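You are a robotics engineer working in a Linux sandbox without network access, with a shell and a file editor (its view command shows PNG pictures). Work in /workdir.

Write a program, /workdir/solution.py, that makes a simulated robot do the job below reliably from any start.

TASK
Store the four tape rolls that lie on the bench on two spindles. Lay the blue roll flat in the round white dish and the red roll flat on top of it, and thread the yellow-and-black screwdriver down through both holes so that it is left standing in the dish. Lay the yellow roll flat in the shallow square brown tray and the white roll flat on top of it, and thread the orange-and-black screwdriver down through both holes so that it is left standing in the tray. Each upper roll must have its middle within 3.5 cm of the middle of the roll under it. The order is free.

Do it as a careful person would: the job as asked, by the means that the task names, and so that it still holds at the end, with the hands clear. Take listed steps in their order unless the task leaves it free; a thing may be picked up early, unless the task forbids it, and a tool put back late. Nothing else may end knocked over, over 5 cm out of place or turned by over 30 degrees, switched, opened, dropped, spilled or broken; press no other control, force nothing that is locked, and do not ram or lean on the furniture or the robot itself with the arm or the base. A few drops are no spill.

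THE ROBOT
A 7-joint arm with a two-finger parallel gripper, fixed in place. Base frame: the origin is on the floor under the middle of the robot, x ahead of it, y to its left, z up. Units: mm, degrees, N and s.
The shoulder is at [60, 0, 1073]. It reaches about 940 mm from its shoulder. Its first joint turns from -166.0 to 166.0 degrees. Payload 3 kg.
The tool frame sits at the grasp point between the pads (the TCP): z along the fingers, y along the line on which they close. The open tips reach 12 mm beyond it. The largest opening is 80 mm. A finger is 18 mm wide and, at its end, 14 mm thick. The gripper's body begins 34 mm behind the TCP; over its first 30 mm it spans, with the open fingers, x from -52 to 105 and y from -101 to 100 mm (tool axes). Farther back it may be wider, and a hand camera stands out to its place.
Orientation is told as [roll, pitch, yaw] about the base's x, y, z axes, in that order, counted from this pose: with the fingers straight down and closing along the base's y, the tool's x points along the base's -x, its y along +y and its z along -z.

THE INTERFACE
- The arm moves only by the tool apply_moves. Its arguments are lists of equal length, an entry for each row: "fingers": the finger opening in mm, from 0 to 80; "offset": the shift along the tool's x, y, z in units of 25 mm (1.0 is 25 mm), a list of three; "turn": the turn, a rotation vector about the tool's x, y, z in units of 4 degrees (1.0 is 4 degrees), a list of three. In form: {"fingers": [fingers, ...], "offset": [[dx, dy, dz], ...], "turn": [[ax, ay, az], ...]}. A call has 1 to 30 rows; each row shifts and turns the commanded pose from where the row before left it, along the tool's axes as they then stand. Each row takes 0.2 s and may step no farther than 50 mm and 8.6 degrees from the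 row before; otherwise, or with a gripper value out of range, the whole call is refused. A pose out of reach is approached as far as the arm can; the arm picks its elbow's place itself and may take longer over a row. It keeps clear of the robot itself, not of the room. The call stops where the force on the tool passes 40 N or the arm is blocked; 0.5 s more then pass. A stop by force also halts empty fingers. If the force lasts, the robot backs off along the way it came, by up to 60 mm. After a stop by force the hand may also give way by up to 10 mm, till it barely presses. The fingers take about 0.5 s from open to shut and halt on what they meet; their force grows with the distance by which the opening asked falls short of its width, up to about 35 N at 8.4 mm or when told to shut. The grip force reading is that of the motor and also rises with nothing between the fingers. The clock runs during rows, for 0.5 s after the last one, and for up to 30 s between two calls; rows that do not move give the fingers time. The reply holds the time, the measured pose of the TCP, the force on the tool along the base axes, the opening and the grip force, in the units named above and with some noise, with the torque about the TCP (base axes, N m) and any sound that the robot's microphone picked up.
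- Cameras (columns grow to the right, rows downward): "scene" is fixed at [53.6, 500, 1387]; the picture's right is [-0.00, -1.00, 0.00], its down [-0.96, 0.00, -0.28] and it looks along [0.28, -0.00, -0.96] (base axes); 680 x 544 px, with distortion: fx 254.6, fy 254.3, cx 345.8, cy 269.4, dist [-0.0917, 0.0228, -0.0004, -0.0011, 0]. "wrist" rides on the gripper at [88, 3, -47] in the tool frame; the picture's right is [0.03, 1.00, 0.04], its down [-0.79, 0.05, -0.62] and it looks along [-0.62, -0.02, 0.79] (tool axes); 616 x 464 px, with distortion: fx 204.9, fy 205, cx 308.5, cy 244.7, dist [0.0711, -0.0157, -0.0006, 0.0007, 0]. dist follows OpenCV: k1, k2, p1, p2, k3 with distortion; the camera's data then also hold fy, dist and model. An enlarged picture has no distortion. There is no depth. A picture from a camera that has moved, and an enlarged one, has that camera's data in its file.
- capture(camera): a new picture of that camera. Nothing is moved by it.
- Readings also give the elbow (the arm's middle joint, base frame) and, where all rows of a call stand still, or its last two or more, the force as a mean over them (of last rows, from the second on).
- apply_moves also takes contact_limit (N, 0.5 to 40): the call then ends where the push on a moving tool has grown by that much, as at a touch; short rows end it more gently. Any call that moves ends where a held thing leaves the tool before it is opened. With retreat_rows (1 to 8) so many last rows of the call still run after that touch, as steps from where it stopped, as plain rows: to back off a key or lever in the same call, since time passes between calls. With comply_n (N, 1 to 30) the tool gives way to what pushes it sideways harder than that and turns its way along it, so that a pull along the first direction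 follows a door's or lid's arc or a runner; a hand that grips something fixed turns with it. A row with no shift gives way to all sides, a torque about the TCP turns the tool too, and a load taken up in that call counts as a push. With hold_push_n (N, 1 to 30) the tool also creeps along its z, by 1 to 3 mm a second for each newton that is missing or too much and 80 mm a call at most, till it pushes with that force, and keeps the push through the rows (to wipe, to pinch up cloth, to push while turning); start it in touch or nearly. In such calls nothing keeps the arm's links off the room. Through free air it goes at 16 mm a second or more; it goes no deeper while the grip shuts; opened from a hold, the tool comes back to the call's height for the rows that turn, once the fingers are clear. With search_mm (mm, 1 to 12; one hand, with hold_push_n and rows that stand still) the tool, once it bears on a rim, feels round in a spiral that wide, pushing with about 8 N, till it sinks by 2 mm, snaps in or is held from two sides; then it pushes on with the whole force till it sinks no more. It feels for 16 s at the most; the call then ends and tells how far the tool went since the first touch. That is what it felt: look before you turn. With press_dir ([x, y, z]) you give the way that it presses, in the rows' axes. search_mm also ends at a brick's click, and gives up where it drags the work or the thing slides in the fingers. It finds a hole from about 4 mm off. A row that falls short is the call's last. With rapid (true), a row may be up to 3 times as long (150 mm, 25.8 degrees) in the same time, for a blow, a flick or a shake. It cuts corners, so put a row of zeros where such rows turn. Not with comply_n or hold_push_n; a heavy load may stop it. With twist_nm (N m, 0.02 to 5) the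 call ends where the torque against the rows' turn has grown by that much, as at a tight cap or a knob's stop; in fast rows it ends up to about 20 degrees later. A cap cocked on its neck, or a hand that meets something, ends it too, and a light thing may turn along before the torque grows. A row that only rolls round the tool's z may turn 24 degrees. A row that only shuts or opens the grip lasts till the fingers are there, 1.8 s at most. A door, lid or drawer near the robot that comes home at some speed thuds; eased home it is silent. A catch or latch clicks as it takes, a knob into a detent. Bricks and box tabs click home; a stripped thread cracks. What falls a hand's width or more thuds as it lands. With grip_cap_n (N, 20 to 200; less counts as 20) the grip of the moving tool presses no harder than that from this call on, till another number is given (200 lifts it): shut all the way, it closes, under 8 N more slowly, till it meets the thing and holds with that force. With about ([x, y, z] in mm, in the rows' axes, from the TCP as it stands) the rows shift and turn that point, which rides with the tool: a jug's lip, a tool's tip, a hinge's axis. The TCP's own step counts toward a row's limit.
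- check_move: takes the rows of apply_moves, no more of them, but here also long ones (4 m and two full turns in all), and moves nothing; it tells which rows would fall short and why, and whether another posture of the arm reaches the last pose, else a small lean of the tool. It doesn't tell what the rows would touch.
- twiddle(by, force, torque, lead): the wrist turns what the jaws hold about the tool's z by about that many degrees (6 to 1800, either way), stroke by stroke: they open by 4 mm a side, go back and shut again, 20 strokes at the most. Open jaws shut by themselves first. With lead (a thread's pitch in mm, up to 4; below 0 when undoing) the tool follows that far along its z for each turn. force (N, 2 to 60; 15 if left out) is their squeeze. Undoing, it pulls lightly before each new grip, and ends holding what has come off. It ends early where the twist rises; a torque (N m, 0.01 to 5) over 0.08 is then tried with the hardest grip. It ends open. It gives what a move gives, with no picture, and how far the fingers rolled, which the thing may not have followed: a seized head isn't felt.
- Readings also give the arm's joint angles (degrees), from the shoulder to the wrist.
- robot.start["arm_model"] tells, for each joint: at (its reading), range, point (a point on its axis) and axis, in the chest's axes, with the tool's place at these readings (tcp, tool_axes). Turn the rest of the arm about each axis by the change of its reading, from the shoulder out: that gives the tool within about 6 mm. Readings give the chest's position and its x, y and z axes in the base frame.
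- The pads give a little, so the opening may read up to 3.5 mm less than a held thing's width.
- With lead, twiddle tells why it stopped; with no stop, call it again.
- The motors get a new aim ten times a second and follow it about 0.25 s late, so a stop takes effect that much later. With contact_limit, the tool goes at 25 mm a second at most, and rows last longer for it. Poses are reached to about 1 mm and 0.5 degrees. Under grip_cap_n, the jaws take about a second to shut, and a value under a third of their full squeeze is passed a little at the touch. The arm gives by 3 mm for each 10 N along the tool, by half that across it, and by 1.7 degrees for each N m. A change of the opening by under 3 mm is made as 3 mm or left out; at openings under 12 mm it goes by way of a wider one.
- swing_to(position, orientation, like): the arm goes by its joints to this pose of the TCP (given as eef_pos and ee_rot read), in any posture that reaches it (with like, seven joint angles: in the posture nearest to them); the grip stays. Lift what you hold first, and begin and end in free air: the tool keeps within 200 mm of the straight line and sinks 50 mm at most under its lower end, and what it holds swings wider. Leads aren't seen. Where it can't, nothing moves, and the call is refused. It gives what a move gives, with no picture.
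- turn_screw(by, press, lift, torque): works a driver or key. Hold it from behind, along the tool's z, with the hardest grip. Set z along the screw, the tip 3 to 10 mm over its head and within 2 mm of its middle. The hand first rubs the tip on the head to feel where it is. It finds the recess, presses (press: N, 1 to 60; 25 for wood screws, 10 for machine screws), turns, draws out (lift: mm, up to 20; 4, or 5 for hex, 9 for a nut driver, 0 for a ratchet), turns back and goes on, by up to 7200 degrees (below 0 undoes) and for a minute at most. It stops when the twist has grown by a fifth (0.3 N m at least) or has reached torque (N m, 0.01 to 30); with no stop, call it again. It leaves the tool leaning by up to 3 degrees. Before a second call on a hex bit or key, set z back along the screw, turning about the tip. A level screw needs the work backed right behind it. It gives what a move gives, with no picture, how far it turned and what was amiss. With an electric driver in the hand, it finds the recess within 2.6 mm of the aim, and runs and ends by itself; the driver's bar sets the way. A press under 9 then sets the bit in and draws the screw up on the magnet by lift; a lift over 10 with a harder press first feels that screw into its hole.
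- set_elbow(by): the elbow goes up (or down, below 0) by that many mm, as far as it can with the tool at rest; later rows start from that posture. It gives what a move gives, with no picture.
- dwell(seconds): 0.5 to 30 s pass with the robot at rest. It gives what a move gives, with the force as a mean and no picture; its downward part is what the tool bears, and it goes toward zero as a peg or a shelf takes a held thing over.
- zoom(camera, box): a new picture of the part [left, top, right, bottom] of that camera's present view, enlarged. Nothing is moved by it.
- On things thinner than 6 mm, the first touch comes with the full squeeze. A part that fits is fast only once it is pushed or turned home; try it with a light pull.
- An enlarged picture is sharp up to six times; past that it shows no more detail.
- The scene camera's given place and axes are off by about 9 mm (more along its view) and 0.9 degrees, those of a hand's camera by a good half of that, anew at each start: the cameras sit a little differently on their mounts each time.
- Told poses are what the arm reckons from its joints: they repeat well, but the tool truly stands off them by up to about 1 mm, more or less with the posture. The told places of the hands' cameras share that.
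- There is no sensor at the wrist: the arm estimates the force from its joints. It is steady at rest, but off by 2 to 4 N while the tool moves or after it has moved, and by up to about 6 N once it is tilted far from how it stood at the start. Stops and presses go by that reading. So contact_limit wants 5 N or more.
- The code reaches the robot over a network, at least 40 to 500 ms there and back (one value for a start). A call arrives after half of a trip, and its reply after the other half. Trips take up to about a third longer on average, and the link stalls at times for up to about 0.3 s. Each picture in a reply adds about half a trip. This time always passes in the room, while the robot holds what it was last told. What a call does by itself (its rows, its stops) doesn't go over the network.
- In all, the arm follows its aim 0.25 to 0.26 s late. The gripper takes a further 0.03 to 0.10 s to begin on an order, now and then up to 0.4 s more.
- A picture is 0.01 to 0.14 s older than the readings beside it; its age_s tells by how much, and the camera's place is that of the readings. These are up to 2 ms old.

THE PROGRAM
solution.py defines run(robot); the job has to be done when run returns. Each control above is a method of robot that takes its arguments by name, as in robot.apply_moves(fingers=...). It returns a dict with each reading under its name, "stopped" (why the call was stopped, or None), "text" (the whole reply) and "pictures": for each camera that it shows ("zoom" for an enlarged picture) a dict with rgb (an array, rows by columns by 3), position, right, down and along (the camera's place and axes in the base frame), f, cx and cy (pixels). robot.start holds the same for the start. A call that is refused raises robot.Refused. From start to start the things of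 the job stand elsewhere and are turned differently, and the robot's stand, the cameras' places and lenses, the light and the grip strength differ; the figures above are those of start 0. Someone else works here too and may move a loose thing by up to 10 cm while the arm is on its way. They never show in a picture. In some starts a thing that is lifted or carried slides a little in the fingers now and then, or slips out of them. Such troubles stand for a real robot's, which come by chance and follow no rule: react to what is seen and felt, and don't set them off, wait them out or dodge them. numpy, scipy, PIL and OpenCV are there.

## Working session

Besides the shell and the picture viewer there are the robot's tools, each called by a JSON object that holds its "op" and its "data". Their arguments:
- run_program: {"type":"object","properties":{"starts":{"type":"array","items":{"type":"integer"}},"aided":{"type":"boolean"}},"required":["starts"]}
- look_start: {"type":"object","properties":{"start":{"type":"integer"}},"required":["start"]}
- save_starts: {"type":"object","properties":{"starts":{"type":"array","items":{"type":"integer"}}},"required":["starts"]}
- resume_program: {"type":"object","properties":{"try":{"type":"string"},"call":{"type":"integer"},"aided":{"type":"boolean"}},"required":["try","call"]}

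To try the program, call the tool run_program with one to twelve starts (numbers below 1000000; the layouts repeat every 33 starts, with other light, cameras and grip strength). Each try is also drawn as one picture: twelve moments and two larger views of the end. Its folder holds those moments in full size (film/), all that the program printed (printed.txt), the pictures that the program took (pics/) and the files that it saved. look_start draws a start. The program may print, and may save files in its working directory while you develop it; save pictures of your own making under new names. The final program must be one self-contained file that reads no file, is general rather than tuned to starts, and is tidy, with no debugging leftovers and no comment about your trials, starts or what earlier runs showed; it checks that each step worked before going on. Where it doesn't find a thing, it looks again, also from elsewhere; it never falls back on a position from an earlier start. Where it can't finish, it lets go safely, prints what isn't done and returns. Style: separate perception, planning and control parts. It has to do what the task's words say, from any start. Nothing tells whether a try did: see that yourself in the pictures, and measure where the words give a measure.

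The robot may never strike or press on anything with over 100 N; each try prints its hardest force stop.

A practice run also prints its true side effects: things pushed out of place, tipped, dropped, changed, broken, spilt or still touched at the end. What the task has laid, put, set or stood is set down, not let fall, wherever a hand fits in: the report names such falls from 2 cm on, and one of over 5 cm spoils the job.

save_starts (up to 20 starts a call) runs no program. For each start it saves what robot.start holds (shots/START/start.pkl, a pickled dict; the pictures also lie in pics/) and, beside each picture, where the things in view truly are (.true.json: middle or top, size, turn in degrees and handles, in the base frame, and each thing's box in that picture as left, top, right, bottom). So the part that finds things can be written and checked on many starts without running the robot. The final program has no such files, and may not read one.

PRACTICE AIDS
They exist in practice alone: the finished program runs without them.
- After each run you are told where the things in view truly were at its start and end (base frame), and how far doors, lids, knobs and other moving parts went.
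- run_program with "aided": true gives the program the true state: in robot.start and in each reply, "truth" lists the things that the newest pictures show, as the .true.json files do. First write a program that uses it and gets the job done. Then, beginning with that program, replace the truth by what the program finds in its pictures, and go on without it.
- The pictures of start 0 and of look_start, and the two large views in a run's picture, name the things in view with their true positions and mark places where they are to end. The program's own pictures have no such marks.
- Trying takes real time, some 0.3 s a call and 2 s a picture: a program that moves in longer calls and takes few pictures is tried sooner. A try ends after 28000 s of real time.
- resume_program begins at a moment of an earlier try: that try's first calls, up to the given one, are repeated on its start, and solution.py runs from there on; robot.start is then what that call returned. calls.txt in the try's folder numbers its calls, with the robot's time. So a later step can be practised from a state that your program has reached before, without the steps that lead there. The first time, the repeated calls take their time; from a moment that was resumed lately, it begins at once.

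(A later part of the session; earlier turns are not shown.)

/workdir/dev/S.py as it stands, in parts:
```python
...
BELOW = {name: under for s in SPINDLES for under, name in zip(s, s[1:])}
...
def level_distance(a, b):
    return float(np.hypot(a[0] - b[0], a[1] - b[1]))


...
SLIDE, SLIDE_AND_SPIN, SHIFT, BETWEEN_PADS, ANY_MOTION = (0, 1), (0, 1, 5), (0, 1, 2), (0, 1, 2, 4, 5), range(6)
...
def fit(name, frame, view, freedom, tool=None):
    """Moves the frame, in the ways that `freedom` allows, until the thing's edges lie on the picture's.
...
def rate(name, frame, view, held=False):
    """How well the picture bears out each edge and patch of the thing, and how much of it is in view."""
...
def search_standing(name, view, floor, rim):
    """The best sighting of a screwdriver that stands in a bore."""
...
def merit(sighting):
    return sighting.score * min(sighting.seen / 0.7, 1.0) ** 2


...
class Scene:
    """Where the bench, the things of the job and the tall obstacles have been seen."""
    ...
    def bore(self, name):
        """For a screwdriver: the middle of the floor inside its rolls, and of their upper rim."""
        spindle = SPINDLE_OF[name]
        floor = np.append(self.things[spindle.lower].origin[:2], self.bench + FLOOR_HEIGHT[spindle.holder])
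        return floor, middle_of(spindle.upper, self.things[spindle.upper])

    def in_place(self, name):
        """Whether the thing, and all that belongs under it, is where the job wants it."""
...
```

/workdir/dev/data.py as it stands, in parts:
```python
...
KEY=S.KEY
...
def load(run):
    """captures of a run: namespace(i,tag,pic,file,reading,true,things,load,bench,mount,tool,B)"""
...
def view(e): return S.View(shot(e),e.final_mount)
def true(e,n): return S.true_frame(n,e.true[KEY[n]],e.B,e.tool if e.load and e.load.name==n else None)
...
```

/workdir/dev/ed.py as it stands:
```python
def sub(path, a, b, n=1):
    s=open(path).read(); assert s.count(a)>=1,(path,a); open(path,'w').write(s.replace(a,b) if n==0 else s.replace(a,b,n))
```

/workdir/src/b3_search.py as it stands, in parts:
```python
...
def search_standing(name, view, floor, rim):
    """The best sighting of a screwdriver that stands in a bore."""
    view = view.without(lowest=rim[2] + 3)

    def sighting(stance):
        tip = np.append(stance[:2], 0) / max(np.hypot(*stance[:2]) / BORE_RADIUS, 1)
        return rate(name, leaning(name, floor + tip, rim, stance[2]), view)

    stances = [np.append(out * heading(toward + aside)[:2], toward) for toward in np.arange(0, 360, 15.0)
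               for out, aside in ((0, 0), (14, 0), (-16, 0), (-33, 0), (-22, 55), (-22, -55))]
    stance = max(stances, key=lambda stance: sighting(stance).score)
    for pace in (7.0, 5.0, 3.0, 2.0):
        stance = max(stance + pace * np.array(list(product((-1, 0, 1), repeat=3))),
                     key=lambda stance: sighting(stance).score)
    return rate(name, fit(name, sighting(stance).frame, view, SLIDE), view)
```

```bash
cd /workdir && cat dev/tail.py dev/build.sh dev/sm.py dev/lg.py dev/data.py dev/slides.py; ls; ls dev
```

```text
import pickle,time,traceback,itertools
KEY={'blue roll':'blue','red roll':'red','yellow roll':'yellow','white roll':'white',DISH:'dish',TRAY:'tray',DRIVERS[0]:'sy',DRIVERS[1]:'so'}
def parse(things,prev=None):
    o={};rolls=[]
    for x in things:
        n=x['name']
        if n=='parcel tape roll': rolls.append(x)
        elif n=='trinket dish' and 'centre' in x:o['dish']=x
        elif n=='brown tray':o['tray']=dict(x,centre=x['top'])
        elif n=='tray':o['tray']=x
        elif n=='flat screwdriver':o['sy']=x
        elif n=='cross screwdriver':o['so']=x
    names=['blue','red','yellow','white']
    if 0<len(rolls)<4 and prev and all(k in prev for k in names):
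        names=min(itertools.combinations(names,len(rolls)),key=lambda c:sum(np.linalg.norm(np.subtract(prev[k]['centre'],r['centre']))**.3 for k,r in zip(c,rolls)))
    for k,r in zip(names,rolls):o[k]=r
    return o
def true_frame(n,x,B,tool=None):
    c=np.array(x['centre'],float); A=turn([0,0,x['yaw']])
    if n in DRIVERS:
        if x['tilt']<2 and c[2]<B+18: return lying(n,[*(c-A[:,0]*DRIVER_LENGTH[n]/2)[:2],B],x['yaw'])
        if tool is not None: c=c+3.2*tool.axes[:,2]
        d=unit(c-np.array(x['handles'][0])); A=turn(bearing(d)*UP)@turn([0,-np.degrees(np.arcsin(d[2])),0])
        return Frame(c-A[:,0]*DRIVER_LENGTH[n]/2,A)
    return Frame([c[0],c[1],c[2]-24 if n in ROLLS else B],A)
class Spy:
    def __init__(s,r):
        s.r=r; s.start=r.start; s.Refused=r.Refused; s.t=parse(r.start.get('truth',[])); s.job=None
        s.log=[('start',{},{k:(v if k!='pictures' else {c:{a:b for a,b in p.items() if a!='rgb'} for c,p in v.items()}) for k,v in r.start.items()})]
        s.B=s.t['dish']['foot_top_z'][0] if 'dish' in s.t else 0
    def __getattr__(s,n):
        def f(**kw):
            rep=getattr(s.r,n)(**kw); s.t.update(parse(rep.get('truth',[]),s.t)); j=s.job
            tag='/'.join(x.name for x in traceback.extract_stack() if x.name[0]=='_' and x.name not in('_run_module_as_main','_run_code','_attempt','_bring','_apply','_follow') or x.name in('find','feel','grip'))
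            if n=='capture': kw=dict(kw,state=dict(things={k:(v.origin,v.axes) for k,v in j.scene.things.items()},load=j.arm.load and (j.arm.load.name,j.arm.load.frame.origin,j.arm.load.frame.axes),bench=j.scene.bench,front=j.scene.front and (j.scene.front.origin,j.scene.front.axes),mount=(j.scene.mount.origin,j.scene.mount.axes)),true=dict(s.t))
            s.log.append((n,dict(kw,tag=tag),{k:(v if k!='pictures' else {c:{a:b for a,b in p.items() if a!='rgb'} for c,p in v.items()}) for k,v in rep.items()}))
            if rep.get('stopped'): note('stopped',tag,rep['stopped'][:90])
            return rep
        return f
SPY=None; OUT=None
def note(*a):
    if SPY: print(len(SPY.log)-1,*a,file=OUT,flush=True)
    elif OUT: print(*a,file=OUT)
def true_error(name,frame,tool=None):
    if not SPY or KEY[name] not in SPY.t: return ''
    x=SPY.t[KEY[name]]; t=true_frame(name,x,SPY.B,tool)
    if name in DRIVERS: return 'err %s tip %s'%((frame.place([37,0,0])-t.place([37,0,0])).round(1),(frame.place([210,0,0])-t.place([210,0,0])).round(1))
    return 'err %s tilt %.1f/%s'%((frame.place(24*UP)-t.place(24*UP)).round(1),frame.tilt(),x.get('tilt'))
def note_seen(name,best):
    note(' seen',name,*(('%.2f %.2f'%(best.score,best.seen),best.frame.origin.round(),true_error(name,best.frame)) if best else ['NONE']))
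def note_held(name,tool,held,best):
    f=tool.inverse()@best.frame
    note(' held',name,'%.2f %.2f'%(best.score,best.seen),held.origin.round(1),f.origin.round(1),true_error(name,best.frame,tool),'| was',true_error(name,tool@held,tool))
def note_plan(planner,purpose,costs,paths):
    note(' plan',purpose,'cost %.0f'%costs.min(),'ok %d/%d'%(np.isfinite(costs).sum(),len(costs)),paths[np.argmin(costs)][-1 if purpose!='travel' else 0].round(),'cpu %.0f'%time.process_time())
np.set_printoptions(suppress=True,linewidth=200)
real_run=run; real_init=Job.__init__
def spy_init(self,robot): real_init(self,robot); robot.job=self
def run(robot):
    global SPY,OUT
    SPY=Spy(robot); OUT=open('dev.txt','w'); Job.__init__=spy_init
    try: real_run(SPY)
    except Exception: note(traceback.format_exc()); print(traceback.format_exc()[-600:])
    finally:
        note('END',{k:(np.round(v['centre']).tolist(),v.get('tilt')) for k,v in SPY.t.items()},'bench err %.1f'%(SPY.job.scene.bench-SPY.B))
        OUT.close(); pickle.dump(SPY.log,open('log.pkl','wb')); np.save('tall.npy',SPY.job.scene.tall.data)
cd /workdir; cat src/a_head.py src/b*_*.py src/c_kin.py src/d_plan.py src/e_ctrl.py src/f_job.py dev/tail.py > dev/S.py; cp dev/S.py solution.py
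import sys,re,glob,pickle; sys.path.insert(0,'/workdir/dev')
import numpy as np,S
for run in sorted((r for a in sys.argv[1:] for r in glob.glob('/workdir/runs/'+a+'*')),key=lambda r:(r.split('/')[-1][:3],int(r.split('start')[1]))):
    T=open(run+'/dev.txt').read().split('\n'); end=[l for l in T if ' END ' in l][0]; d=eval(end[end.index('{'):end.index('}')+1])
    k=[i for i,l in enumerate(T) if ' calib ' in l]; k=k[0] if k else 0
    errs=[(np.abs(np.array(m.group(1).split(),float)).max(),l) for l in T[k:] if ' seen ' in l and (m:=re.search(r'err \[(.*?)\]',l))]
    costs=[(float(re.search(r'cost (\S+)',l).group(1)),l) for l in T if ' plan ' in l]
    o=run.split('/')[-1]+' calls '+end.split()[0]+' marks '+T[k].split()[2]+' dB'+end.split('err')[-1]
    if d: o+=' off %s tilt %s %s'%([round(S.level_distance(d[a][0],d[b][0])) for a,b in(('blue','dish'),('red','blue'),('yellow','tray'),('white','yellow'))],d['sy'][1],d['so'][1])
    print(o)
    ev=[l[:110] for l in T if re.search('SETBACK|SLIP|Trace|Error| width',l) or (' stopped ' in l and '_thread/feel' not in l)]
    no=[l.split()[0]+':'+S.KEY[' '.join(l.split()[2:4])] for l in T if 'NONE' in l]
    if no: ev.append('NONE '+' '.join(no[:14]))
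    big=['%s:%s=%.0f'%(l.split()[0],S.KEY[' '.join(l.split()[2:4])],e) for e,l in errs if e>5]
    if big: ev.append('ERR '+' '.join(big[:10]))
    big=['%s:%s=%.0f'%(l.split()[0],re.search('plan (.*) cost',l).group(1).replace('the ','').replace('screwdriver','sd'),c) for c,l in costs if c>300]
    if big: ev.append('COST '+', '.join(big[:8]))
    for l in ev[:12]: print('    ',l)
import pickle,sys; sys.path.insert(0,'/workdir/dev')
import S,numpy as np
L=pickle.load(open('/workdir/runs/'+sys.argv[1]+'/log.pkl','rb')); t={}
for i,(n,kw,r) in enumerate(L):
    new=S.parse(r.get('truth',[]),t); t.update(new)
    if int(sys.argv[2])<=i<=int(sys.argv[3]):
        print(i,n[:5],kw.get('tag','')[-22:],len(kw.get('offset',[])) or '',r.get('time',''),np.round(r.get('eef_pos',[])),np.round(r.get('ee_rot',[])),r.get('width',''),r.get('grasp_force',''),(r.get('stopped') or '')[11:45],*[(*map(int,x['centre']),int(x['yaw']),x.get('tilt')) if k in new else '-' for k in sys.argv[4:] for x in [t[k]]],[l for l in r['text'].split('\n') if 'sound' in l or 'heard' in l] or '')
import sys,glob,pickle,types; sys.path.insert(0,'/workdir/dev')
import cv2,numpy as np,S
KEY=S.KEY
def tool(r): return S.Frame(r['eef_pos'],S.Rotation.from_euler('xyz',r['ee_rot'],degrees=True).as_matrix()@S.FINGERS_DOWN)
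def load(run):
    """captures of a run: namespace(i,tag,pic,file,reading,true,things,load,bench,mount,tool,B)"""
    L=pickle.load(open(run+'/log.pkl','rb')); t0=S.parse(L[0][2].get('truth',[])); B=t0['dish']['foot_top_z'][0] if t0 else None
    files=[f for f in sorted(glob.glob(run+'/pics/*.png')) if '/000_' not in f]; out=[]
    for i,(n,kw,rep) in enumerate(L):
        if 'eef_pos' in rep: last=rep
        if n=='capture' and len(out)<len(files):
            st=kw['state']
            out.append(types.SimpleNamespace(run=run,i=i,tag=kw['tag'].replace('_run_module_as_main/_run_code/',''),pic=list(rep['pictures'].values())[0],file=files[len(out)],reading=last,true=kw['true'],B=B,
              things={k:S.Frame(*v) for k,v in st['things'].items()},load=st['load'] and S.Load(st['load'][0],S.Frame(*st['load'][1:])),bench=st['bench'],front=st.get('front') and S.Frame(*st['front']),mount=S.Frame(*st['mount']),tool=tool(last)))
    for e in out: e.final_mount=out[-1].mount; e.final_bench=out[-1].bench
    return out
def shot(e):
    pic=dict(e.pic,rgb=cv2.imread(e.file)[...,::-1].copy())
    a=S.Arm(types.SimpleNamespace(start=e.reading,capture=lambda camera:{'pictures':{'wrist':pic}})); return a.shot()
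def view(e): return S.View(shot(e),e.final_mount)
def true(e,n): return S.true_frame(n,e.true[KEY[n]],e.B,e.tool if e.load and e.load.name==n else None)
def at(run,i): return [e for e in load(run) if e.i==i][0]
def tile(n,f,v,txt='',size=290):
    lk=S.looks(n,f.local(v.camera.origin)); o,st,seen=S.trace_edges(lk,f,v,6.); r=S.rate(n,f,v)
    P=v.project(f.place(lk.edges)); Q=P[seen] if seen.sum()>5 else P; Q=np.vstack([Q]+[v.project(f.place(sp)) for _,sp in lk.patches]).clip(0,620); c=(Q.min(0)+Q.max(0))/2; k=size/(np.ptp(Q,axis=0).max()*1.35+8)
    im=cv2.warpAffine(v.rgb*(.6+.4*v.clear[...,None]),np.c_[np.eye(2)*k,size/2-c*k],(size,size),flags=cv2.INTER_CUBIC).clip(0,255)[...,::-1].astype(np.uint8).copy()
    u=lambda p:tuple(map(int,np.clip(np.rint((p-c)*k+size/2),-999,999)))
    for p,a,s in zip(P,st/(1+(o/2.2)**4),seen): cv2.circle(im,u(p),1 if s else 0,(int(255*(1-a)),int(255*a),int(255*(1-a))),-1)
    for _,sp in lk.patches:
        for p in v.project(f.place(sp)): cv2.circle(im,u(p),0,(255,255,255),-1)
    cv2.putText(im,'%.2f e%.2f p%s s%.2f'%(r.score,S.rate.last[0],np.round(S.rate.last[1],2),r.seen),(2,14),0,.45,(255,255,255)); cv2.putText(im,txt,(2,size-5),0,.45,(255,255,255))
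    return im
def tiles(T,cols=6):
    T=list(T)
    while len(T)%cols: T.append(T[0]*0)
    cv2.imwrite('/workdir/view/s.png',np.vstack([np.hstack(T[i:i+cols]) for i in range(0,len(T),cols)]))
def world(run,i):
    """planner as it stood after call i (beliefs from the next capture)"""
    L=pickle.load(open(run+'/log.pkl','rb')); st=L[0][2]; E=load(run); e=([e for e in E if e.i>i] or E[-1:])[0]
    r=[rep for n,kw,rep in L[:i+1] if 'eef_pos' in rep][-1]
    arm=S.Arm(types.SimpleNamespace(start=r)); k=S.Kinematics(st); arm.pose[3]=S.wrap(arm.pose[3],k.azimuth(arm.pose)+45)
    sc=S.Scene(st['pictures']['scene']['position'],e.bench); sc.things=dict(e.things); sc.mount=e.mount; sc.front=e.front; sc.tall=S.cKDTree(np.load(run+'/tall.npy'))
    sc.roomy_places=[true(E[0],n).origin for n in S.ROLLS if KEY[n] in E[0].true]
    if e.load and 2<r['width']<36 and r['grasp_force']>5: arm.load=e.load
    S.OUT=sys.stdout
    return S.Planner(k,sc,arm),e
import pickle,sys,glob; sys.path.insert(0,'/workdir/dev')
import S,numpy as np
from data import tool
for run in sorted(r for a in sys.argv[1:] for r in glob.glob('/workdir/runs/'+a+'*')):
    L=pickle.load(open(run+'/log.pkl','rb')); t={}; held=None; out=[]
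    for i,(n,kw,r) in enumerate(L):
        new=S.parse(r.get('truth',[]),t); t.update(new)
        if n!='apply_moves': continue
        T=tool(r); closed=kw['fingers'][-1]==0 and r['width']>2
        if closed and not held:
            k=min(t,key=lambda k:np.linalg.norm(T.local(t[k].get('handles',[t[k]['centre']])[0] if k[0]=='s' else t[k]['centre']))+99*(k in('dish','tray'))); held=[k,T.local(t[k]['centre']),r['time'],T.origin]; out.append('%s(%.0fN)'%(k,r['grasp_force']))
        elif held and closed and held[0] in new:
            p=T.local(t[held[0]]['centre'])
            if 4<np.linalg.norm(p-held[1])<60: out.append('[%d slide %s t%.1f dz%.0f tilt%s]'%(i,(p-held[1]).round(),r['time']-held[2],T.origin[2]-held[3][2],t[held[0]]['tilt'])); 
            if np.linalg.norm(p-held[1])<60: held[1]=p
        elif held and not closed:
            if kw['fingers'][-1]==0: out.append('[%d OUT t%.1f d%s]'%(i,r['time']-held[2],(T.origin-held[3]).round()))
            held=None
    print(run.split('/')[-1],*out)
dev
pics
runs
shots
solution.py
src
start0
view
S.py
S_old.py
aided_job.py
build.sh
carton.py
collect1.py
data.py
e1.py
e2.py
e3.py
e4.py
e_common.py
ed.py
exp.sh
flaps.py
lg.py
lib0.py
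ortho.py
ov.py
ov.txt
pics.py
sheet.py
slides.py
sm.py
spy.py
t1.py
t_cal.py
t_drv.py
t_far.py
t_fit.py
t_held.py
t_ik.py
t_plan.py
t_search.py
t_st2.py
t_stereo.py
tail.py
truth.py
```

```bash
cd /workdir && ls runs | tail -30; cat dev/ed.py; cat > /tmp/t_stand.py <<'E'
import sys,glob; sys.path.insert(0,'/workdir/dev')
from data import *
for run in sorted(r for a in sys.argv[1:] for r in glob.glob('/workdir/runs/'+a+'*')):
    out=[]
    for e in load(run):
        if not ('_inspect' in e.tag or '_set_down' in e.tag or 'find' in e.tag) or e.load: continue
        sc=S.Scene([0,0,0],e.bench); sc.things=e.things
        for n in S.DRIVERS:
            if not sc.in_place(S.BELOW[n]): continue
            fl,rim=sc.bore(n)
            v=view(e)
            if S.level_distance(v.camera.origin,rim)>260: continue
            t=true(e,n); st=S.level_distance(t.origin,rim)<90 and t.origin[2]>rim[2]
            s=S.search_standing(n,v,fl,rim)
            out.append('%d%s%s=%.2f'%(e.i,KEY[n],'+' if st else '-',S.merit(s)))
    print(run[-11:],*out)
E
python3 /tmp/t_stand.py 011 012
```

```text
007_start2
007_start4
008_start17
008_start2
008_start4
009_start1
009_start17
009_start19
009_start2
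009_start3
009_start30
009_start5
009_start8
010_start17
010_start19
010_start20
010_start28
010_start5
010_start8
011_start0
012_start1
012_start2
012_start3
012_start4
012_start5
012_start6
012_start7
012_start8
013_start5
014_start5
def sub(path, a, b, n=1):
    s=open(path).read(); assert s.count(a)>=1,(path,a); open(path,'w').write(s.replace(a,b) if n==0 else s.replace(a,b,n))
/011_start0 85sy-=0.00 104sy-=0.00 104so-=0.00 123sy+=0.00 125sy+=0.36 125so-=0.00 127sy+=0.28 127so-=0.00 129so-=0.08 150sy+=0.02 150so+=0.02 152sy+=0.00 152so+=0.63 154sy+=0.00 154so+=0.62 156so+=0.66 157so+=0.66 159sy+=0.43 159so+=0.56 161sy+=0.43 161so+=0.55 163sy+=0.10 163so+=0.56 165sy+=0.18 167so+=0.65
/012_start1 85sy-=0.01 102sy-=0.00 102so-=0.00 121sy+=0.55 121so-=0.00 140sy+=0.52 140so+=0.65 142sy+=0.54 142so+=0.56 144sy+=0.38 144so+=0.62 146so+=0.56 148so+=0.63 149sy+=0.58 149so+=0.64
/012_start2 85sy-=0.00 101sy-=0.00 101so-=0.00 121sy+=0.53 121so-=0.00 123sy+=0.31 123so-=0.00 125sy+=0.34 158sy+=0.34 158so+=0.58 160sy+=0.48 160so+=0.65 161sy+=0.45 161so+=0.60 163sy+=0.46 163so+=0.55 165sy+=0.43 165so+=0.58 167sy+=0.09 167so+=0.62 169sy+=0.38
/012_start3 86sy-=0.00 102sy-=0.00 102so-=0.00 122sy+=0.46 122so-=0.00 141sy+=0.03 141so+=0.75 142sy+=0.03 142so+=0.72 144sy+=0.04 146sy+=0.03 148so+=0.67 150sy+=0.23 150so+=0.69
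/012_start4 86sy-=0.00 87sy-=0.00 103sy-=0.00 103so-=0.00 122sy+=0.32 124sy+=0.23 126sy+=0.22 141sy+=0.04 149so-=0.00 151sy+=0.27 151so-=0.00
/012_start5 192so-=0.00 193so-=0.00 212so+=0.68 214so+=0.62 216so+=0.47
/012_start6 97sy-=0.00 107sy-=0.00 122sy-=0.00 122so-=0.01 141sy+=0.27 143sy+=0.39 145sy+=0.59 145so-=0.01 147so-=0.03 160so-=0.00 162sy+=0.57 162so-=0.01 174sy+=0.59 174so-=0.01 179so-=0.01 181so-=0.00 183sy+=0.56 183so-=0.01 196so-=0.00 198sy+=0.56 198so-=0.00 210sy+=0.54 210so-=0.01 215so-=0.04 217so-=0.00 221sy+=0.57 221so-=0.01 229so-=0.02 231sy+=0.24 231so-=0.00
/012_start7 86sy-=0.00 102sy-=0.00 102so-=0.00 122sy+=0.31 122so-=0.01 124sy+=0.21 124so-=0.01 126sy+=0.03 140sy+=0.03 142sy+=0.02 156sy+=0.03 158sy+=0.02 172sy+=0.02 174sy+=0.02 188sy+=0.03 190sy+=0.02 204sy+=0.02 206sy+=0.02 220sy+=0.04 222sy+=0.02 265so+=0.44 267sy+=0.14 267so+=0.47 269sy+=0.02 269so+=0.18 276so+=0.56 278sy+=0.09 278so+=0.49
/012_start8 82sy-=0.00 87sy-=0.00 89sy-=0.01
```

```bash
cd /workdir && python3 - <<'E'
import sys; sys.path.insert(0,'dev')
from ed import sub
sub('src/b3_search.py','''    return rate(name, fit(name, sighting(stance).frame, view, SLIDE), view)
''','''    best = rate(name, fit(name, sighting(stance).frame, view, SLIDE), view)
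    return best._replace(score=best.score ** 0.6)       # less will do, as nothing else rises out of a bore
''')
E
python3 -c "print(0.3**(1/0.6))"; sh dev/build.sh
```

```text
0.13444214239671493
```

{"op": "run_program", "data": {"starts": [4,5,6,7,8,9,10,11], "aided": true}}

```text
start 4: the program ran to its end; ended at 367 s after 167 calls; force stops 0; side effects: none; picture: runs/015_start4/film.png
truly, at the start (base frame, mm): parcel tape roll middle [655.0, 231.0, 851.0], turned -118.0 degrees; trinket dish middle [647.0, 408.0, 839.0], turned -131.0 degrees; parcel tape roll middle [851.0, 90.0, 851.0], turned 19.0 degrees; flat screwdriver middle [278.0, 711.0, 842.0], turned -130.0 degrees; trinket dish top [647.0, 408.0, 835.0], turned -131.0 degrees; parcel tape roll middle [345.0, 574.0, 851.0], turned -39.0 degrees; brown tray top [502.0, 515.0, 830.0], turned -135.0 degrees; parcel tape roll middle [796.0, 286.0, 851.0], turned 30.0 degrees; cross screwdriver middle [205.0, 868.0, 842.0], turned 173.0 degrees
truly, at the end (base frame, mm): parcel tape roll middle [646.0, 408.0, 875.0], turned -65.0 degrees; trinket dish middle [647.0, 408.0, 839.0], turned -131.0 degrees; parcel tape roll middle [646.0, 408.0, 923.0], turned 163.0 degrees; flat screwdriver middle [664.0, 413.0, 941.0], turned -166.0 degrees; parcel tape roll middle [502.0, 516.0, 855.0], turned -134.0 degrees; parcel tape roll middle [502.0, 517.0, 903.0], turned -5.0 degrees; cross screwdriver middle [525.0, 497.0, 932.0], turned 139.0 degrees; tray middle [502.0, 515.0, 842.0], turned -135.0 degrees
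truly, parts that move: order carton front flap turns from 0 (shut) to 170 (open) degrees: 159.5 at the start, 159.5 to 159.5 on the way, 159.5 at the end; order carton right flap turns from 0 (shut) to 170 (open) degrees: 122.1 at the start, 122.1 to 122.1 on the way, 122.1 at the end; order carton left flap turns from 0 (shut) to 170 (open) degrees: 151 at the start, 151 to 151 on the way, 151 at the end; postal scale tare button slides from 0 (shut) to 3 (open) mm: -0 at the start, -0 to -0 on the way, -0 at the end; barcode scanner power switch turns from -10 (shut) to 10 (open) degrees: -10 at the start, -10 to -10 on the way, -10 at the end; postal scale power switch turns from -10 (shut) to 10 (open) degrees: -10 at the start, -10 to -10 on the way, -10 at the end; label printer print button slides from 0 (shut) to 3 (open) mm: -0 at the start, -0 to -0 on the way, -0 at the end
Both spindles are complete.

start 5: the program ran to its end; ended at 385 s after 182 calls; force stops 0; side effects: none; picture: runs/015_start5/film.png
truly, at the start (base frame, mm): parcel tape roll middle [593.0, -352.0, 841.0], turned 157.0 degrees; trinket dish middle [750.0, -215.0, 829.0], turned -7.0 degrees; parcel tape roll middle [567.0, -528.0, 841.0], turned -172.0 degrees; flat screwdriver middle [722.0, 237.0, 832.0], turned 169.0 degrees; trinket dish top [750.0, -215.0, 825.0], turned -7.0 degrees; parcel tape roll middle [650.0, 123.0, 841.0], turned 67.0 degrees; brown tray top [727.0, -58.0, 820.0], turned 170.0 degrees; parcel tape roll middle [780.0, -380.0, 841.0], turned -163.0 degrees; cross screwdriver middle [727.0, 359.0, 832.0], turned -44.0 degrees
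truly, at the end (base frame, mm): parcel tape roll middle [750.0, -214.0, 865.0], turned 52.0 degrees; trinket dish middle [750.0, -215.0, 829.0], turned -7.0 degrees; parcel tape roll middle [750.0, -214.0, 913.0], turned -22.0 degrees; flat screwdriver middle [760.0, -230.0, 931.0], turned 121.0 degrees; parcel tape roll middle [728.0, -59.0, 845.0], turned 65.0 degrees; parcel tape roll middle [728.0, -58.0, 893.0], turned -168.0 degrees; cross screwdriver middle [749.0, -25.0, 917.0], turned -114.0 degrees
truly, parts that move: order carton front flap turns from 0 (shut) to 170 (open) degrees: 163.3 at the start, 163.3 to 163.3 on the way, 163.3 at the end; order carton right flap turns from 0 (shut) to 170 (open) degrees: 142.1 at the start, 142.1 to 142.1 on the way, 142.1 at the end; postal scale tare button slides from 0 (shut) to 3 (open) mm: -0 at the start, -0 to -0 on the way, -0 at the end; barcode scanner power switch turns from -10 (shut) to 10 (open) degrees: -10 at the start, -10 to -10 on the way, -10 at the end; order carton left flap turns from 0 (shut) to 170 (open) degrees: 116.2 at the start, 116.2 to 116.2 on the way, 116.2 at the end; postal scale power switch turns from -10 (shut) to 10 (open) degrees: -10 at the start, -10 to -10 on the way, -10 at the end; label printer print button slides from 0 (shut) to 3 (open) mm: -0 at the start, -0 to -0 on the way, -0 at the end; label printer lid turns from 0 (shut) to 100 (open) degrees: -0 at the start, -0 to -0 on the way, -0 at the end
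Setback: the orange screwdriver has slipped out of the fingers.
Setback: the orange screwdriver has slipped out of the fingers.
Both spindles are complete.

start 6: the program ran to its end; ended at 334 s after 187 calls; force stops 0; side effects: none; picture: runs/015_start6/film.png
truly, at the start (base frame, mm): parcel tape roll middle [572.0, 202.0, 843.0], turned -175.0 degrees; trinket dish middle [520.0, 346.0, 831.0], turned 123.0 degrees; parcel tape roll middle [734.0, 92.0, 843.0], turned 49.0 degrees; flat screwdriver middle [177.0, 638.0, 834.0], turned -139.0 degrees; trinket dish top [520.0, 346.0, 827.0], turned 123.0 degrees; parcel tape roll middle [269.0, 569.0, 843.0], turned -116.0 degrees; brown tray top [398.0, 477.0, 822.0], turned -133.0 degrees; parcel tape roll middle [709.0, 289.0, 843.0], turned -74.0 degrees; cross screwdriver middle [145.0, 822.0, 834.0], turned 128.0 degrees
truly, at the end (base frame, mm): parcel tape roll middle [520.0, 347.0, 867.0], turned -150.0 degrees; trinket dish middle [520.0, 346.0, 831.0], turned 123.0 degrees; parcel tape roll middle [521.0, 347.0, 915.0], turned 54.0 degrees; flat screwdriver middle [537.0, 339.0, 933.0], turned 160.0 degrees; parcel tape roll middle [398.0, 477.0, 847.0], turned -111.0 degrees; brown tray top [398.0, 477.0, 822.0], turned -133.0 degrees; parcel tape roll middle [401.0, 475.0, 895.0], turned -67.0 degrees; cross screwdriver middle [420.0, 452.0, 924.0], turned 130.0 degrees; order carton front flap middle [736.0, 519.0, 966.0], turned to 149.0 degrees (shut 0.0, open 170.0); tray middle [398.0, 477.0, 834.0], turned -133.0 degrees
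truly, parts that move: order carton front flap turns from 0 (shut) to 170 (open) degrees: 149 at the start, 149 to 149 on the way, 149 at the end; postal scale power switch turns from -10 (shut) to 10 (open) degrees: -10 at the start, -10 to -10 on the way, -10 at the end; postal scale tare button slides from 0 (shut) to 3 (open) mm: -0 at the start, -0 to -0 on the way, -0 at the end; order carton right flap turns from 0 (shut) to 170 (open) degrees: 133 at the start, 133 to 133 on the way, 133 at the end; order carton left flap turns from 0 (shut) to 170 (open) degrees: 138.9 at the start, 138.9 to 138.9 on the way, 138.9 at the end; barcode scanner power switch turns from -10 (shut) to 10 (open) degrees: -10 at the start, -10 to -10 on the way, -10 at the end; label printer print button slides from 0 (shut) to 3 (open) mm: -0 at the start, -0 to -0 on the way, -0 at the end
Setback: the blue roll has slipped out of the fingers.
Setback: the yellow roll has slipped out of the fingers.
Both spindles are complete.

start 7: the program ran to its end; ended at 347 s after 171 calls; force stops 0; side effects: none; picture: runs/015_start7/film.png
truly, at the start (base frame, mm): parcel tape roll middle [636.0, 263.0, 848.0], turned -147.0 degrees; trinket dish middle [671.0, 455.0, 836.0], turned 164.0 degrees; parcel tape roll middle [828.0, 143.0, 848.0], turned 117.0 degrees; flat screwdriver middle [255.0, 728.0, 840.0], turned -155.0 degrees; trinket dish top [671.0, 455.0, 832.0], turned 164.0 degrees; parcel tape roll middle [315.0, 627.0, 848.0], turned -129.0 degrees; brown tray top [479.0, 564.0, 828.0], turned -128.0 degrees; parcel tape roll middle [794.0, 393.0, 848.0], turned 63.0 degrees; cross screwdriver middle [140.0, 887.0, 840.0], turned 141.0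 degrees; tray middle [479.0, 564.0, 839.0], turned -128.0 degrees
truly, at the end (base frame, mm): parcel tape roll middle [670.0, 455.0, 872.0], turned -87.0 degrees; trinket dish middle [671.0, 455.0, 836.0], turned 163.0 degrees; parcel tape roll middle [671.0, 454.0, 920.0], turned 106.0 degrees; flat screwdriver middle [670.0, 432.0, 938.0], turned 110.0 degrees; parcel tape roll middle [478.0, 564.0, 852.0], turned 169.0 degrees; brown tray top [479.0, 564.0, 828.0], turned -128.0 degrees; parcel tape roll middle [478.0, 565.0, 900.0], turned 62.0 degrees; cross screwdriver middle [507.0, 552.0, 929.0], turned 160.0 degrees; tray middle [479.0, 564.0, 839.0], turned -128.0 degrees
truly, parts that move: order carton left flap turns from 0 (shut) to 170 (open) degrees: 138.5 at the start, 138.5 to 138.5 on the way, 138.5 at the end; order carton front flap turns from 0 (shut) to 170 (open) degrees: 156.2 at the start, 156.2 to 156.2 on the way, 156.2 at the end; order carton back flap turns from 0 (shut) to 170 (open) degrees: 136.9 at the start, 136.9 to 136.9 on the way, 136.9 at the end; postal scale tare button slides from 0 (shut) to 3 (open) mm: -0 at the start, -0 to -0 on the way, -0 at the end; postal scale power switch turns from -10 (shut) to 10 (open) degrees: -10 at the start, -10 to -10 on the way, -10 at the end; barcode scanner power switch turns from -10 (shut) to 10 (open) degrees: -10 at the start, -10 to -10 on the way, -10 at the end; order carton right flap turns from 0 (shut) to 170 (open) degrees: 162.1 at the start, 162.1 to 162.1 on the way, 162.1 at the end
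Both spindles are complete.

start 8: the program ran to its end; ended at 386 s after 163 calls; force stops 0; side effects: none; picture: runs/015_start8/film.png
truly, at the start (base frame, mm): parcel tape roll middle [593.0, 248.0, 847.0], turned -67.0 degrees; trinket dish middle [660.0, 409.0, 835.0], turned 52.0 degrees; parcel tape roll middle [801.0, 113.0, 847.0], turned -84.0 degrees; flat screwdriver middle [241.0, 684.0, 839.0], turned -145.0 degrees; trinket dish top [660.0, 409.0, 831.0], turned 52.0 degrees; parcel tape roll middle [281.0, 574.0, 847.0], turned 132.0 degrees; brown tray top [455.0, 481.0, 827.0], turned 47.0 degrees; parcel tape roll middle [813.0, 387.0, 847.0], turned -113.0 degrees; cross screwdriver middle [110.0, 798.0, 839.0], turned 46.0 degrees
truly, at the end (base frame, mm): parcel tape roll middle [660.0, 410.0, 871.0], turned 168.0 degrees; trinket dish middle [660.0, 409.0, 835.0], turned 52.0 degrees; parcel tape roll middle [660.0, 410.0, 919.0], turned 111.0 degrees; flat screwdriver middle [640.0, 407.0, 937.0], turned -10.0 degrees; parcel tape roll middle [454.0, 481.0, 851.0], turned -74.0 degrees; parcel tape roll middle [454.0, 482.0, 899.0], turned -156.0 degrees; cross screwdriver middle [484.0, 471.0, 928.0], turned 167.0 degrees; order carton front flap middle [793.0, 451.0, 984.0], turned to 122.2 degrees (shut 0.0, open 170.0); order carton left flap middle [647.0, 585.0, 963.0], turned to 154.8 degrees (shut 0.0, open 170.0); tray middle [455.0, 481.0, 838.0], turned 47.0 degrees
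truly, parts that move: order carton left flap turns from 0 (shut) to 170 (open) degrees: 154.8 at the start, 154.8 to 154.8 on the way, 154.8 at the end; order carton front flap turns from 0 (shut) to 170 (open) degrees: 122.2 at the start, 122.2 to 122.2 on the way, 122.2 at the end; order carton back flap turns from 0 (shut) to 170 (open) degrees: 120.3 at the start, 120.3 to 120.3 on the way, 120.3 at the end; order carton right flap turns from 0 (shut) to 170 (open) degrees: 122.4 at the start, 122.4 to 122.4 on the way, 122.4 at the end; postal scale power switch turns from -10 (shut) to 10 (open) degrees: -10 at the start, -10 to -10 on the way, -10 at the end; postal scale tare button slides from 0 (shut) to 3 (open) mm: -0 at the start, -0 to -0 on the way, -0 at the end; barcode scanner power switch turns from -10 (shut) to 10 (open) degrees: -10 at the start, -10 to -10 on the way, -10 at the end
Both spindles are complete.

start 9: the program ran to its end; ended at 353 s after 169 calls; force stops 0; side effects: none; picture: runs/015_start9/film.png
truly, at the start (base frame, mm): parcel tape roll middle [613.0, 219.0, 838.0], turned -118.0 degrees; trinket dish middle [584.0, 364.0, 826.0], turned -121.0 degrees; parcel tape roll middle [783.0, 26.0, 838.0], turned -118.0 degrees; flat screwdriver middle [228.0, 668.0, 830.0], turned -126.0 degrees; trinket dish top [584.0, 364.0, 822.0], turned -121.0 degrees; parcel tape roll middle [253.0, 526.0, 838.0], turned -138.0 degrees; brown tray top [427.0, 450.0, 818.0], turned 104.0 degrees; parcel tape roll middle [713.0, 288.0, 838.0], turned -139.0 degrees; cross screwdriver middle [106.0, 824.0, 830.0], turned 162.0 degrees; tray middle [427.0, 450.0, 829.0], turned 104.0 degrees
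truly, at the end (base frame, mm): parcel tape roll middle [582.0, 364.0, 862.0], turned -89.0 degrees; trinket dish middle [584.0, 364.0, 826.0], turned -121.0 degrees; parcel tape roll middle [582.0, 364.0, 910.0], turned 177.0 degrees; flat screwdriver middle [591.0, 347.0, 929.0], turned 127.0 degrees; parcel tape roll middle [428.0, 451.0, 842.0], turned -44.0 degrees; parcel tape roll middle [429.0, 451.0, 890.0], turned -164.0 degrees; cross screwdriver middle [452.0, 431.0, 919.0], turned 139.0 degrees; order carton front flap middle [757.0, 404.0, 970.0], turned to 134.8 degrees (shut 0.0, open 170.0); tray middle [427.0, 451.0, 829.0], turned 104.0 degrees; order carton left flap middle [671.0, 588.0, 952.0], turned to 158.2 degrees (shut 0.0, open 170.0)
truly, parts that move: order carton front flap turns from 0 (shut) to 170 (open) degrees: 134.8 at the start, 134.8 to 134.8 on the way, 134.8 at the end; order carton left flap turns from 0 (shut) to 170 (open) degrees: 158.2 at the start, 158.2 to 158.2 on the way, 158.2 at the end; postal scale tare button slides from 0 (shut) to 3 (open) mm: -0 at the start, -0 to -0 on the way, -0 at the end; postal scale power switch turns from -10 (shut) to 10 (open) degrees: -10 at the start, -10 to -10 on the way, -10 at the end; barcode scanner power switch turns from -10 (shut) to 10 (open) degrees: -10 at the start, -10 to -10 on the way, -10 at the end; order carton right flap turns from 0 (shut) to 170 (open) degrees: 116.5 at the start, 116.5 to 116.5 on the way, 116.5 at the end; order carton back flap turns from 0 (shut) to 170 (open) degrees: 165.2 at the start, 165.2 to 165.2 on the way, 165.2 at the end
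Both spindles are complete.

start 10: the program ran to its end; ended at 295 s after 154 calls; force stops 0; side effects: none; picture: runs/015_start10/film.png
truly, at the start (base frame, mm): parcel tape roll middle [563.0, 235.0, 853.0], turned -139.0 degrees; trinket dish middle [590.0, 402.0, 841.0], turned -134.0 degrees; parcel tape roll middle [712.0, 143.0, 853.0], turned 108.0 degrees; flat screwdriver middle [203.0, 691.0, 844.0], turned -156.0 degrees; trinket dish top [590.0, 402.0, 837.0], turned -134.0 degrees; parcel tape roll middle [257.0, 566.0, 853.0], turned 43.0 degrees; brown tray top [417.0, 497.0, 832.0], turned -138.0 degrees; parcel tape roll middle [737.0, 350.0, 853.0], turned 51.0 degrees; cross screwdriver middle [147.0, 742.0, 844.0], turned -130.0 degrees
truly, at the end (base frame, mm): parcel tape roll middle [590.0, 403.0, 877.0], turned -123.0 degrees; trinket dish middle [590.0, 402.0, 841.0], turned -134.0 degrees; parcel tape roll middle [591.0, 402.0, 925.0], turned 111.0 degrees; flat screwdriver middle [609.0, 396.0, 943.0], turned 157.0 degrees; parcel tape roll middle [417.0, 498.0, 857.0], turned 35.0 degrees; parcel tape roll middle [418.0, 499.0, 905.0], turned 53.0 degrees; cross screwdriver middle [446.0, 509.0, 933.0], turned -163.0 degrees; tray middle [417.0, 497.0, 844.0], turned -138.0 degrees; order carton front flap middle [762.0, 530.0, 988.0], turned to 124.5 degrees (shut 0.0, open 170.0)
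truly, parts that move: order carton front flap turns from 0 (shut) to 170 (open) degrees: 124.5 at the start, 124.5 to 124.5 on the way, 124.5 at the end; order carton right flap turns from 0 (shut) to 170 (open) degrees: 132.8 at the start, 132.8 to 132.8 on the way, 132.8 at the end; order carton left flap turns from 0 (shut) to 170 (open) degrees: 132 at the start, 132 to 132 on the way, 132 at the end; barcode scanner power switch turns from -10 (shut) to 10 (open) degrees: -10 at the start, -10 to -10 on the way, -10 at the end; postal scale tare button slides from 0 (shut) to 3 (open) mm: -0 at the start, -0 to -0 on the way, -0 at the end; order carton back flap turns from 0 (shut) to 170 (open) degrees: 151.1 at the start, 151.1 to 151.1 on the way, 151.1 at the end; postal scale power switch turns from -10 (shut) to 10 (open) degrees: -10 at the start, -10 to -10 on the way, -10 at the end
Both spindles are complete.

start 11: the program ran to its end; ended at 461 s after 198 calls; force stops 0; side effects: none; picture: runs/015_start11/film.png
truly, at the start (base frame, mm): parcel tape roll middle [610.0, 142.0, 846.0], turned 137.0 degrees; trinket dish middle [599.0, 364.0, 834.0], turned -35.0 degrees; parcel tape roll middle [772.0, 31.0, 846.0], turned -28.0 degrees; flat screwdriver middle [268.0, 682.0, 837.0], turned -153.0 degrees; trinket dish top [599.0, 364.0, 830.0], turned -35.0 degrees; parcel tape roll middle [298.0, 523.0, 846.0], turned -45.0 degrees; brown tray top [451.0, 451.0, 825.0], turned 25.0 degrees; parcel tape roll middle [748.0, 232.0, 846.0], turned -116.0 degrees; cross screwdriver middle [166.0, 778.0, 837.0], turned 154.0 degrees; tray middle [451.0, 451.0, 837.0], turned 25.0 degrees; earphones box middle [643.0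, 546.0, 839.0], turned -51.0 degrees
truly, at the end (base frame, mm): parcel tape roll middle [598.0, 365.0, 870.0], turned -137.0 degrees; trinket dish middle [600.0, 363.0, 834.0], turned -35.0 degrees; parcel tape roll middle [598.0, 365.0, 918.0], turned 4.0 degrees; flat screwdriver middle [616.0, 359.0, 936.0], turned 161.0 degrees; parcel tape roll middle [451.0, 452.0, 850.0], turned -1.0 degrees; brown tray top [451.0, 451.0, 825.0], turned 25.0 degrees; parcel tape roll middle [452.0, 452.0, 898.0], turned -150.0 degrees; cross screwdriver middle [477.0, 423.0, 925.0], turned 128.0 degrees
truly, parts that move: order carton front flap turns from 0 (shut) to 170 (open) degrees: 130.4 at the start, 130.4 to 130.4 on the way, 130.4 at the end; order carton right flap turns from 0 (shut) to 170 (open) degrees: 120.7 at the start, 120.7 to 120.7 on the way, 120.7 at the end; order carton left flap turns from 0 (shut) to 170 (open) degrees: 141.8 at the start, 141.8 to 141.8 on the way, 141.8 at the end; barcode scanner power switch turns from -10 (shut) to 10 (open) degrees: -10 at the start, -10 to -10 on the way, -10 at the end; postal scale tare button slides from 0 (shut) to 3 (open) mm: -0 at the start, -0 to -0 on the way, -0 at the end; postal scale power switch turns from -10 (shut) to 10 (open) degrees: -10 at the start, -10 to -10 on the way, -10 at the end
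Setback: the red roll has slipped out of the fingers.
Setback: the orange screwdriver has slipped out of the fingers.
Setback: the orange screwdriver has slipped out of the fingers.
Both spindles are complete.
```

```bash
cd /workdir && python3 dev/sm.py 015; python3 dev/slides.py 015; grep -h untwist runs/015*/dev.txt | cut -c1-130 | head -20
```

```text
015_start4 calls 167 marks 26 dB 0.6 off [1, 0, 1, 1] tilt 75 74
     ERR 127:sy=6 128:sy=5
     COST 128:grip orange sd=inf
015_start5 calls 182 marks 27 dB 0.3 off [1, 0, 1, 1] tilt 76 104
     137 stopped _thread/_call stopped in row 4: the held thing left the tool; the commanded pose is now the measur
     138 SLIP the orange screwdriver has slipped out of the fingers
     147 stopped _pick_up/_fetch/feel/_call stopped in row 28: the held thing left the tool; the commanded pose is 
     148 SLIP the orange screwdriver has slipped out of the fingers
     NONE 177:sy 179:sy
     ERR 172:so=6 173:so=6 175:so=5 181:sy=10
     COST 140:grip orange sd=inf, 148:travel=337
015_start6 calls 187 marks 23 dB -0.5 off [1, 1, 0, 4] tilt 74 74
     53 stopped _pick_up/feel/_call stopped in row 11: the held thing left the tool; the commanded pose is now the 
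     54 SLIP the blue roll has slipped out of the fingers
     81 stopped _pick_up/feel/_call stopped in row 11: the held thing left the tool; the commanded pose is now the 
     82 SLIP the yellow roll has slipped out of the fingers
     130 stopped _lay/_set_down/feel/_call stopped in row 6: the force on the tool changed by as much as was asked;
     ERR 86:yellow=24
015_start7 calls 171 marks 25 dB 1.1 off [1, 1, 1, 1] tilt 87 74
     COST 91:grip white roll=863, 99:travel=318, 132:grip orange sd=inf
015_start8 calls 163 marks 23 dB 0.9 off [1, 0, 1, 1] tilt 88 73
     COST 46:grip blue roll=316, 53:set blue roll down=319, 78:grip red roll=330, 85:set red roll down=680, 93:grip white roll=331, 101:travel=333, 116:thread yellow sd=348, 119:thread yellow sd=314
015_start9 calls 169 marks 27 dB 0.8 off [2, 0, 1, 1] tilt 81 74
     ERR 69:blue=145 102:red=338
     COST 142:grip orange sd=310
015_start10 calls 154 marks 27 dB -0.1 off [1, 1, 1, 1] tilt 76 73
015_start11 calls 198 marks 25 dB 0.3 off [3, 0, 1, 1] tilt 77 99
     73 stopped _lay/_set_down/feel/_call stopped in row 5: the force on the tool changed by as much as was asked; 
     84 stopped _pick_up/feel/_call stopped in row 13: the held thing left the tool; the commanded pose is now the 
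     85 SLIP the red roll has slipped out of the fingers
     147 stopped _thread/_call stopped in row 10: the held thing left the tool; the commanded pose is now the measu
     148 SLIP the orange screwdriver has slipped out of the fingers
     157 stopped _pick_up/feel/_call stopped in row 6: the held thing left the tool; the commanded pose is now the 
     158 SLIP the orange screwdriver has slipped out of the fingers
     NONE 189:sy 191:sy 193:sy 195:sy
015_start10 blue(37N) yellow(37N) red(37N) white(37N) [98 slide [ 2.  0. 21.] t3.9 dz81 tilt0] sy(37N) so(37N)
015_start11 blue(38N) yellow(38N) red(38N) [84 OUT t3.4 d[-0. -1. 58.]] red(38N) white(38N) sy(38N) so(38N) [147 OUT t8.4 d[  83. -153.  214.]] so(39N) [157 OUT t2.0 d[-1.  2. 28.]] so(38N)
015_start4 blue(32N) yellow(33N) red(33N) white(33N) sy(33N) so(34N) so(32N) [147 slide [-0.  0. 11.] t4.9 dz98 tilt3]
015_start5 blue(22N) yellow(22N) red(22N) [84 slide [ 0. -1. 19.] t4.3 dz81 tilt0] white(22N) sy(22N) so(22N) [137 OUT t7.0 d[  2.  -3. 173.]] so(21N) [147 OUT t6.3 d[ -62. -110.    6.]] so(22N)
015_start6 blue(21N) [53 OUT t2.4 d[-1.  1. 45.]] blue(21N) yellow(20N) [81 OUT t2.6 d[-0.  0. 47.]] yellow(21N) red(21N) [110 slide [-0. -0. 14.] t4.1 dz80 tilt0] white(21N) sy(21N) so(21N)
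015_start7 blue(28N) yellow(28N) red(28N) white(28N) sy(28N) so(28N) so(28N)
015_start8 blue(22N) yellow(22N) red(22N) white(22N) sy(22N) so(22N)
015_start9 blue(35N) yellow(35N) red(35N) white(35N) sy(35N) so(35N)
34 untwist [ 47.9   1.6  48.1 121.6  -0.9  57.    0.4] [   4.  543. 1043.   96.    0.   -0.]
35 untwisted [ 69.8   1.1  26.  121.6  -0.1  57.   -0.1] [   4.  543. 1044.   96.    0.   -0.]
45 untwist [ 42.7   1.3 -14.  121.3   0.8  57.2  -0.5] [ 538.  264. 1043.   29.    0.   -0.]
46 untwisted [ 42.7   1.3 -14.  121.3   0.8  57.2  -0.5] [ 538.  264. 1043.   29.    0.   -0.]
34 untwist [ 35.8   1.5 -37.5 121.4   0.8  57.5  -0.4] [ 605.  -15. 1042.   -2.   -0.    0.]
35 untwisted [  9.5   1.3 -11.  121.4   0.   57.5   0.2] [ 605.  -15. 1042.   -2.   -0.    0.]
45 untwist [ 26.7   1.2  -8.4 121.4   0.1  57.3  -0.1] [ 578.  171. 1043.   18.   -0.   -0.]
46 untwisted [ 26.7   1.1  -8.4 121.4   0.1  57.3  -0.1] [ 578.  171. 1043.   18.   -0.   -0.]
162 untwist [ 44.8   1.1  25.5 121.6  -0.3  57.3   0.1] [ 244.  512. 1044.   70.    0.   -0.]
163 untwisted [ 44.8   1.1  25.5 121.6  -0.3  57.3   0.1] [ 244.  512. 1044.   70.    0.   -0.]
34 untwist [ 19.    1.1 -12.2 121.4   0.4  57.3   0. ] [ 601.   66. 1044.    7.    0.   -0.]
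35 untwisted [ 19.    1.1 -12.2 121.4   0.4  57.3   0. ] [ 601.   66. 1044.    7.    0.   -0.]
45 untwist [ 30.6   1.1  -4.7 121.5   0.2  57.3  -0.2] [ 550.  238. 1043.   26.    0.   -0.]
46 untwisted [ 30.6   1.1  -4.7 121.5   0.2  57.3  -0.2] [ 550.  238. 1043.   26.    0.   -0.]
34 untwist [ -7.8   1.8 -47.6 121.4   1.8  57.4  -1.1] [ 372. -447. 1043.  -55.    0.   -0.]
35 untwisted [-29.3   1.3 -25.9 121.4   0.9  57.5  -0.4] [ 372. -447. 1043.  -55.    0.   -0.]
34 untwist [ 46.9   1.6  48.5 121.4  -1.2  57.5   0.8] [  11.  542. 1044.   95.    0.   -0.]
35 untwisted [ 72.9   1.1  22.4 121.4  -0.3  57.5   0.2] [  11.  542. 1044.   95.    0.    0.]
45 untwist [ 43.7   1.2 -17.1 121.3   1.   57.6  -0.5] [ 547.  245. 1044.   27.    0.    0.]
46 untwisted [ 43.7   1.2 -17.1 121.3   1.   57.6  -0.5] [ 547.  245. 1044.   27.    0.    0.]
```

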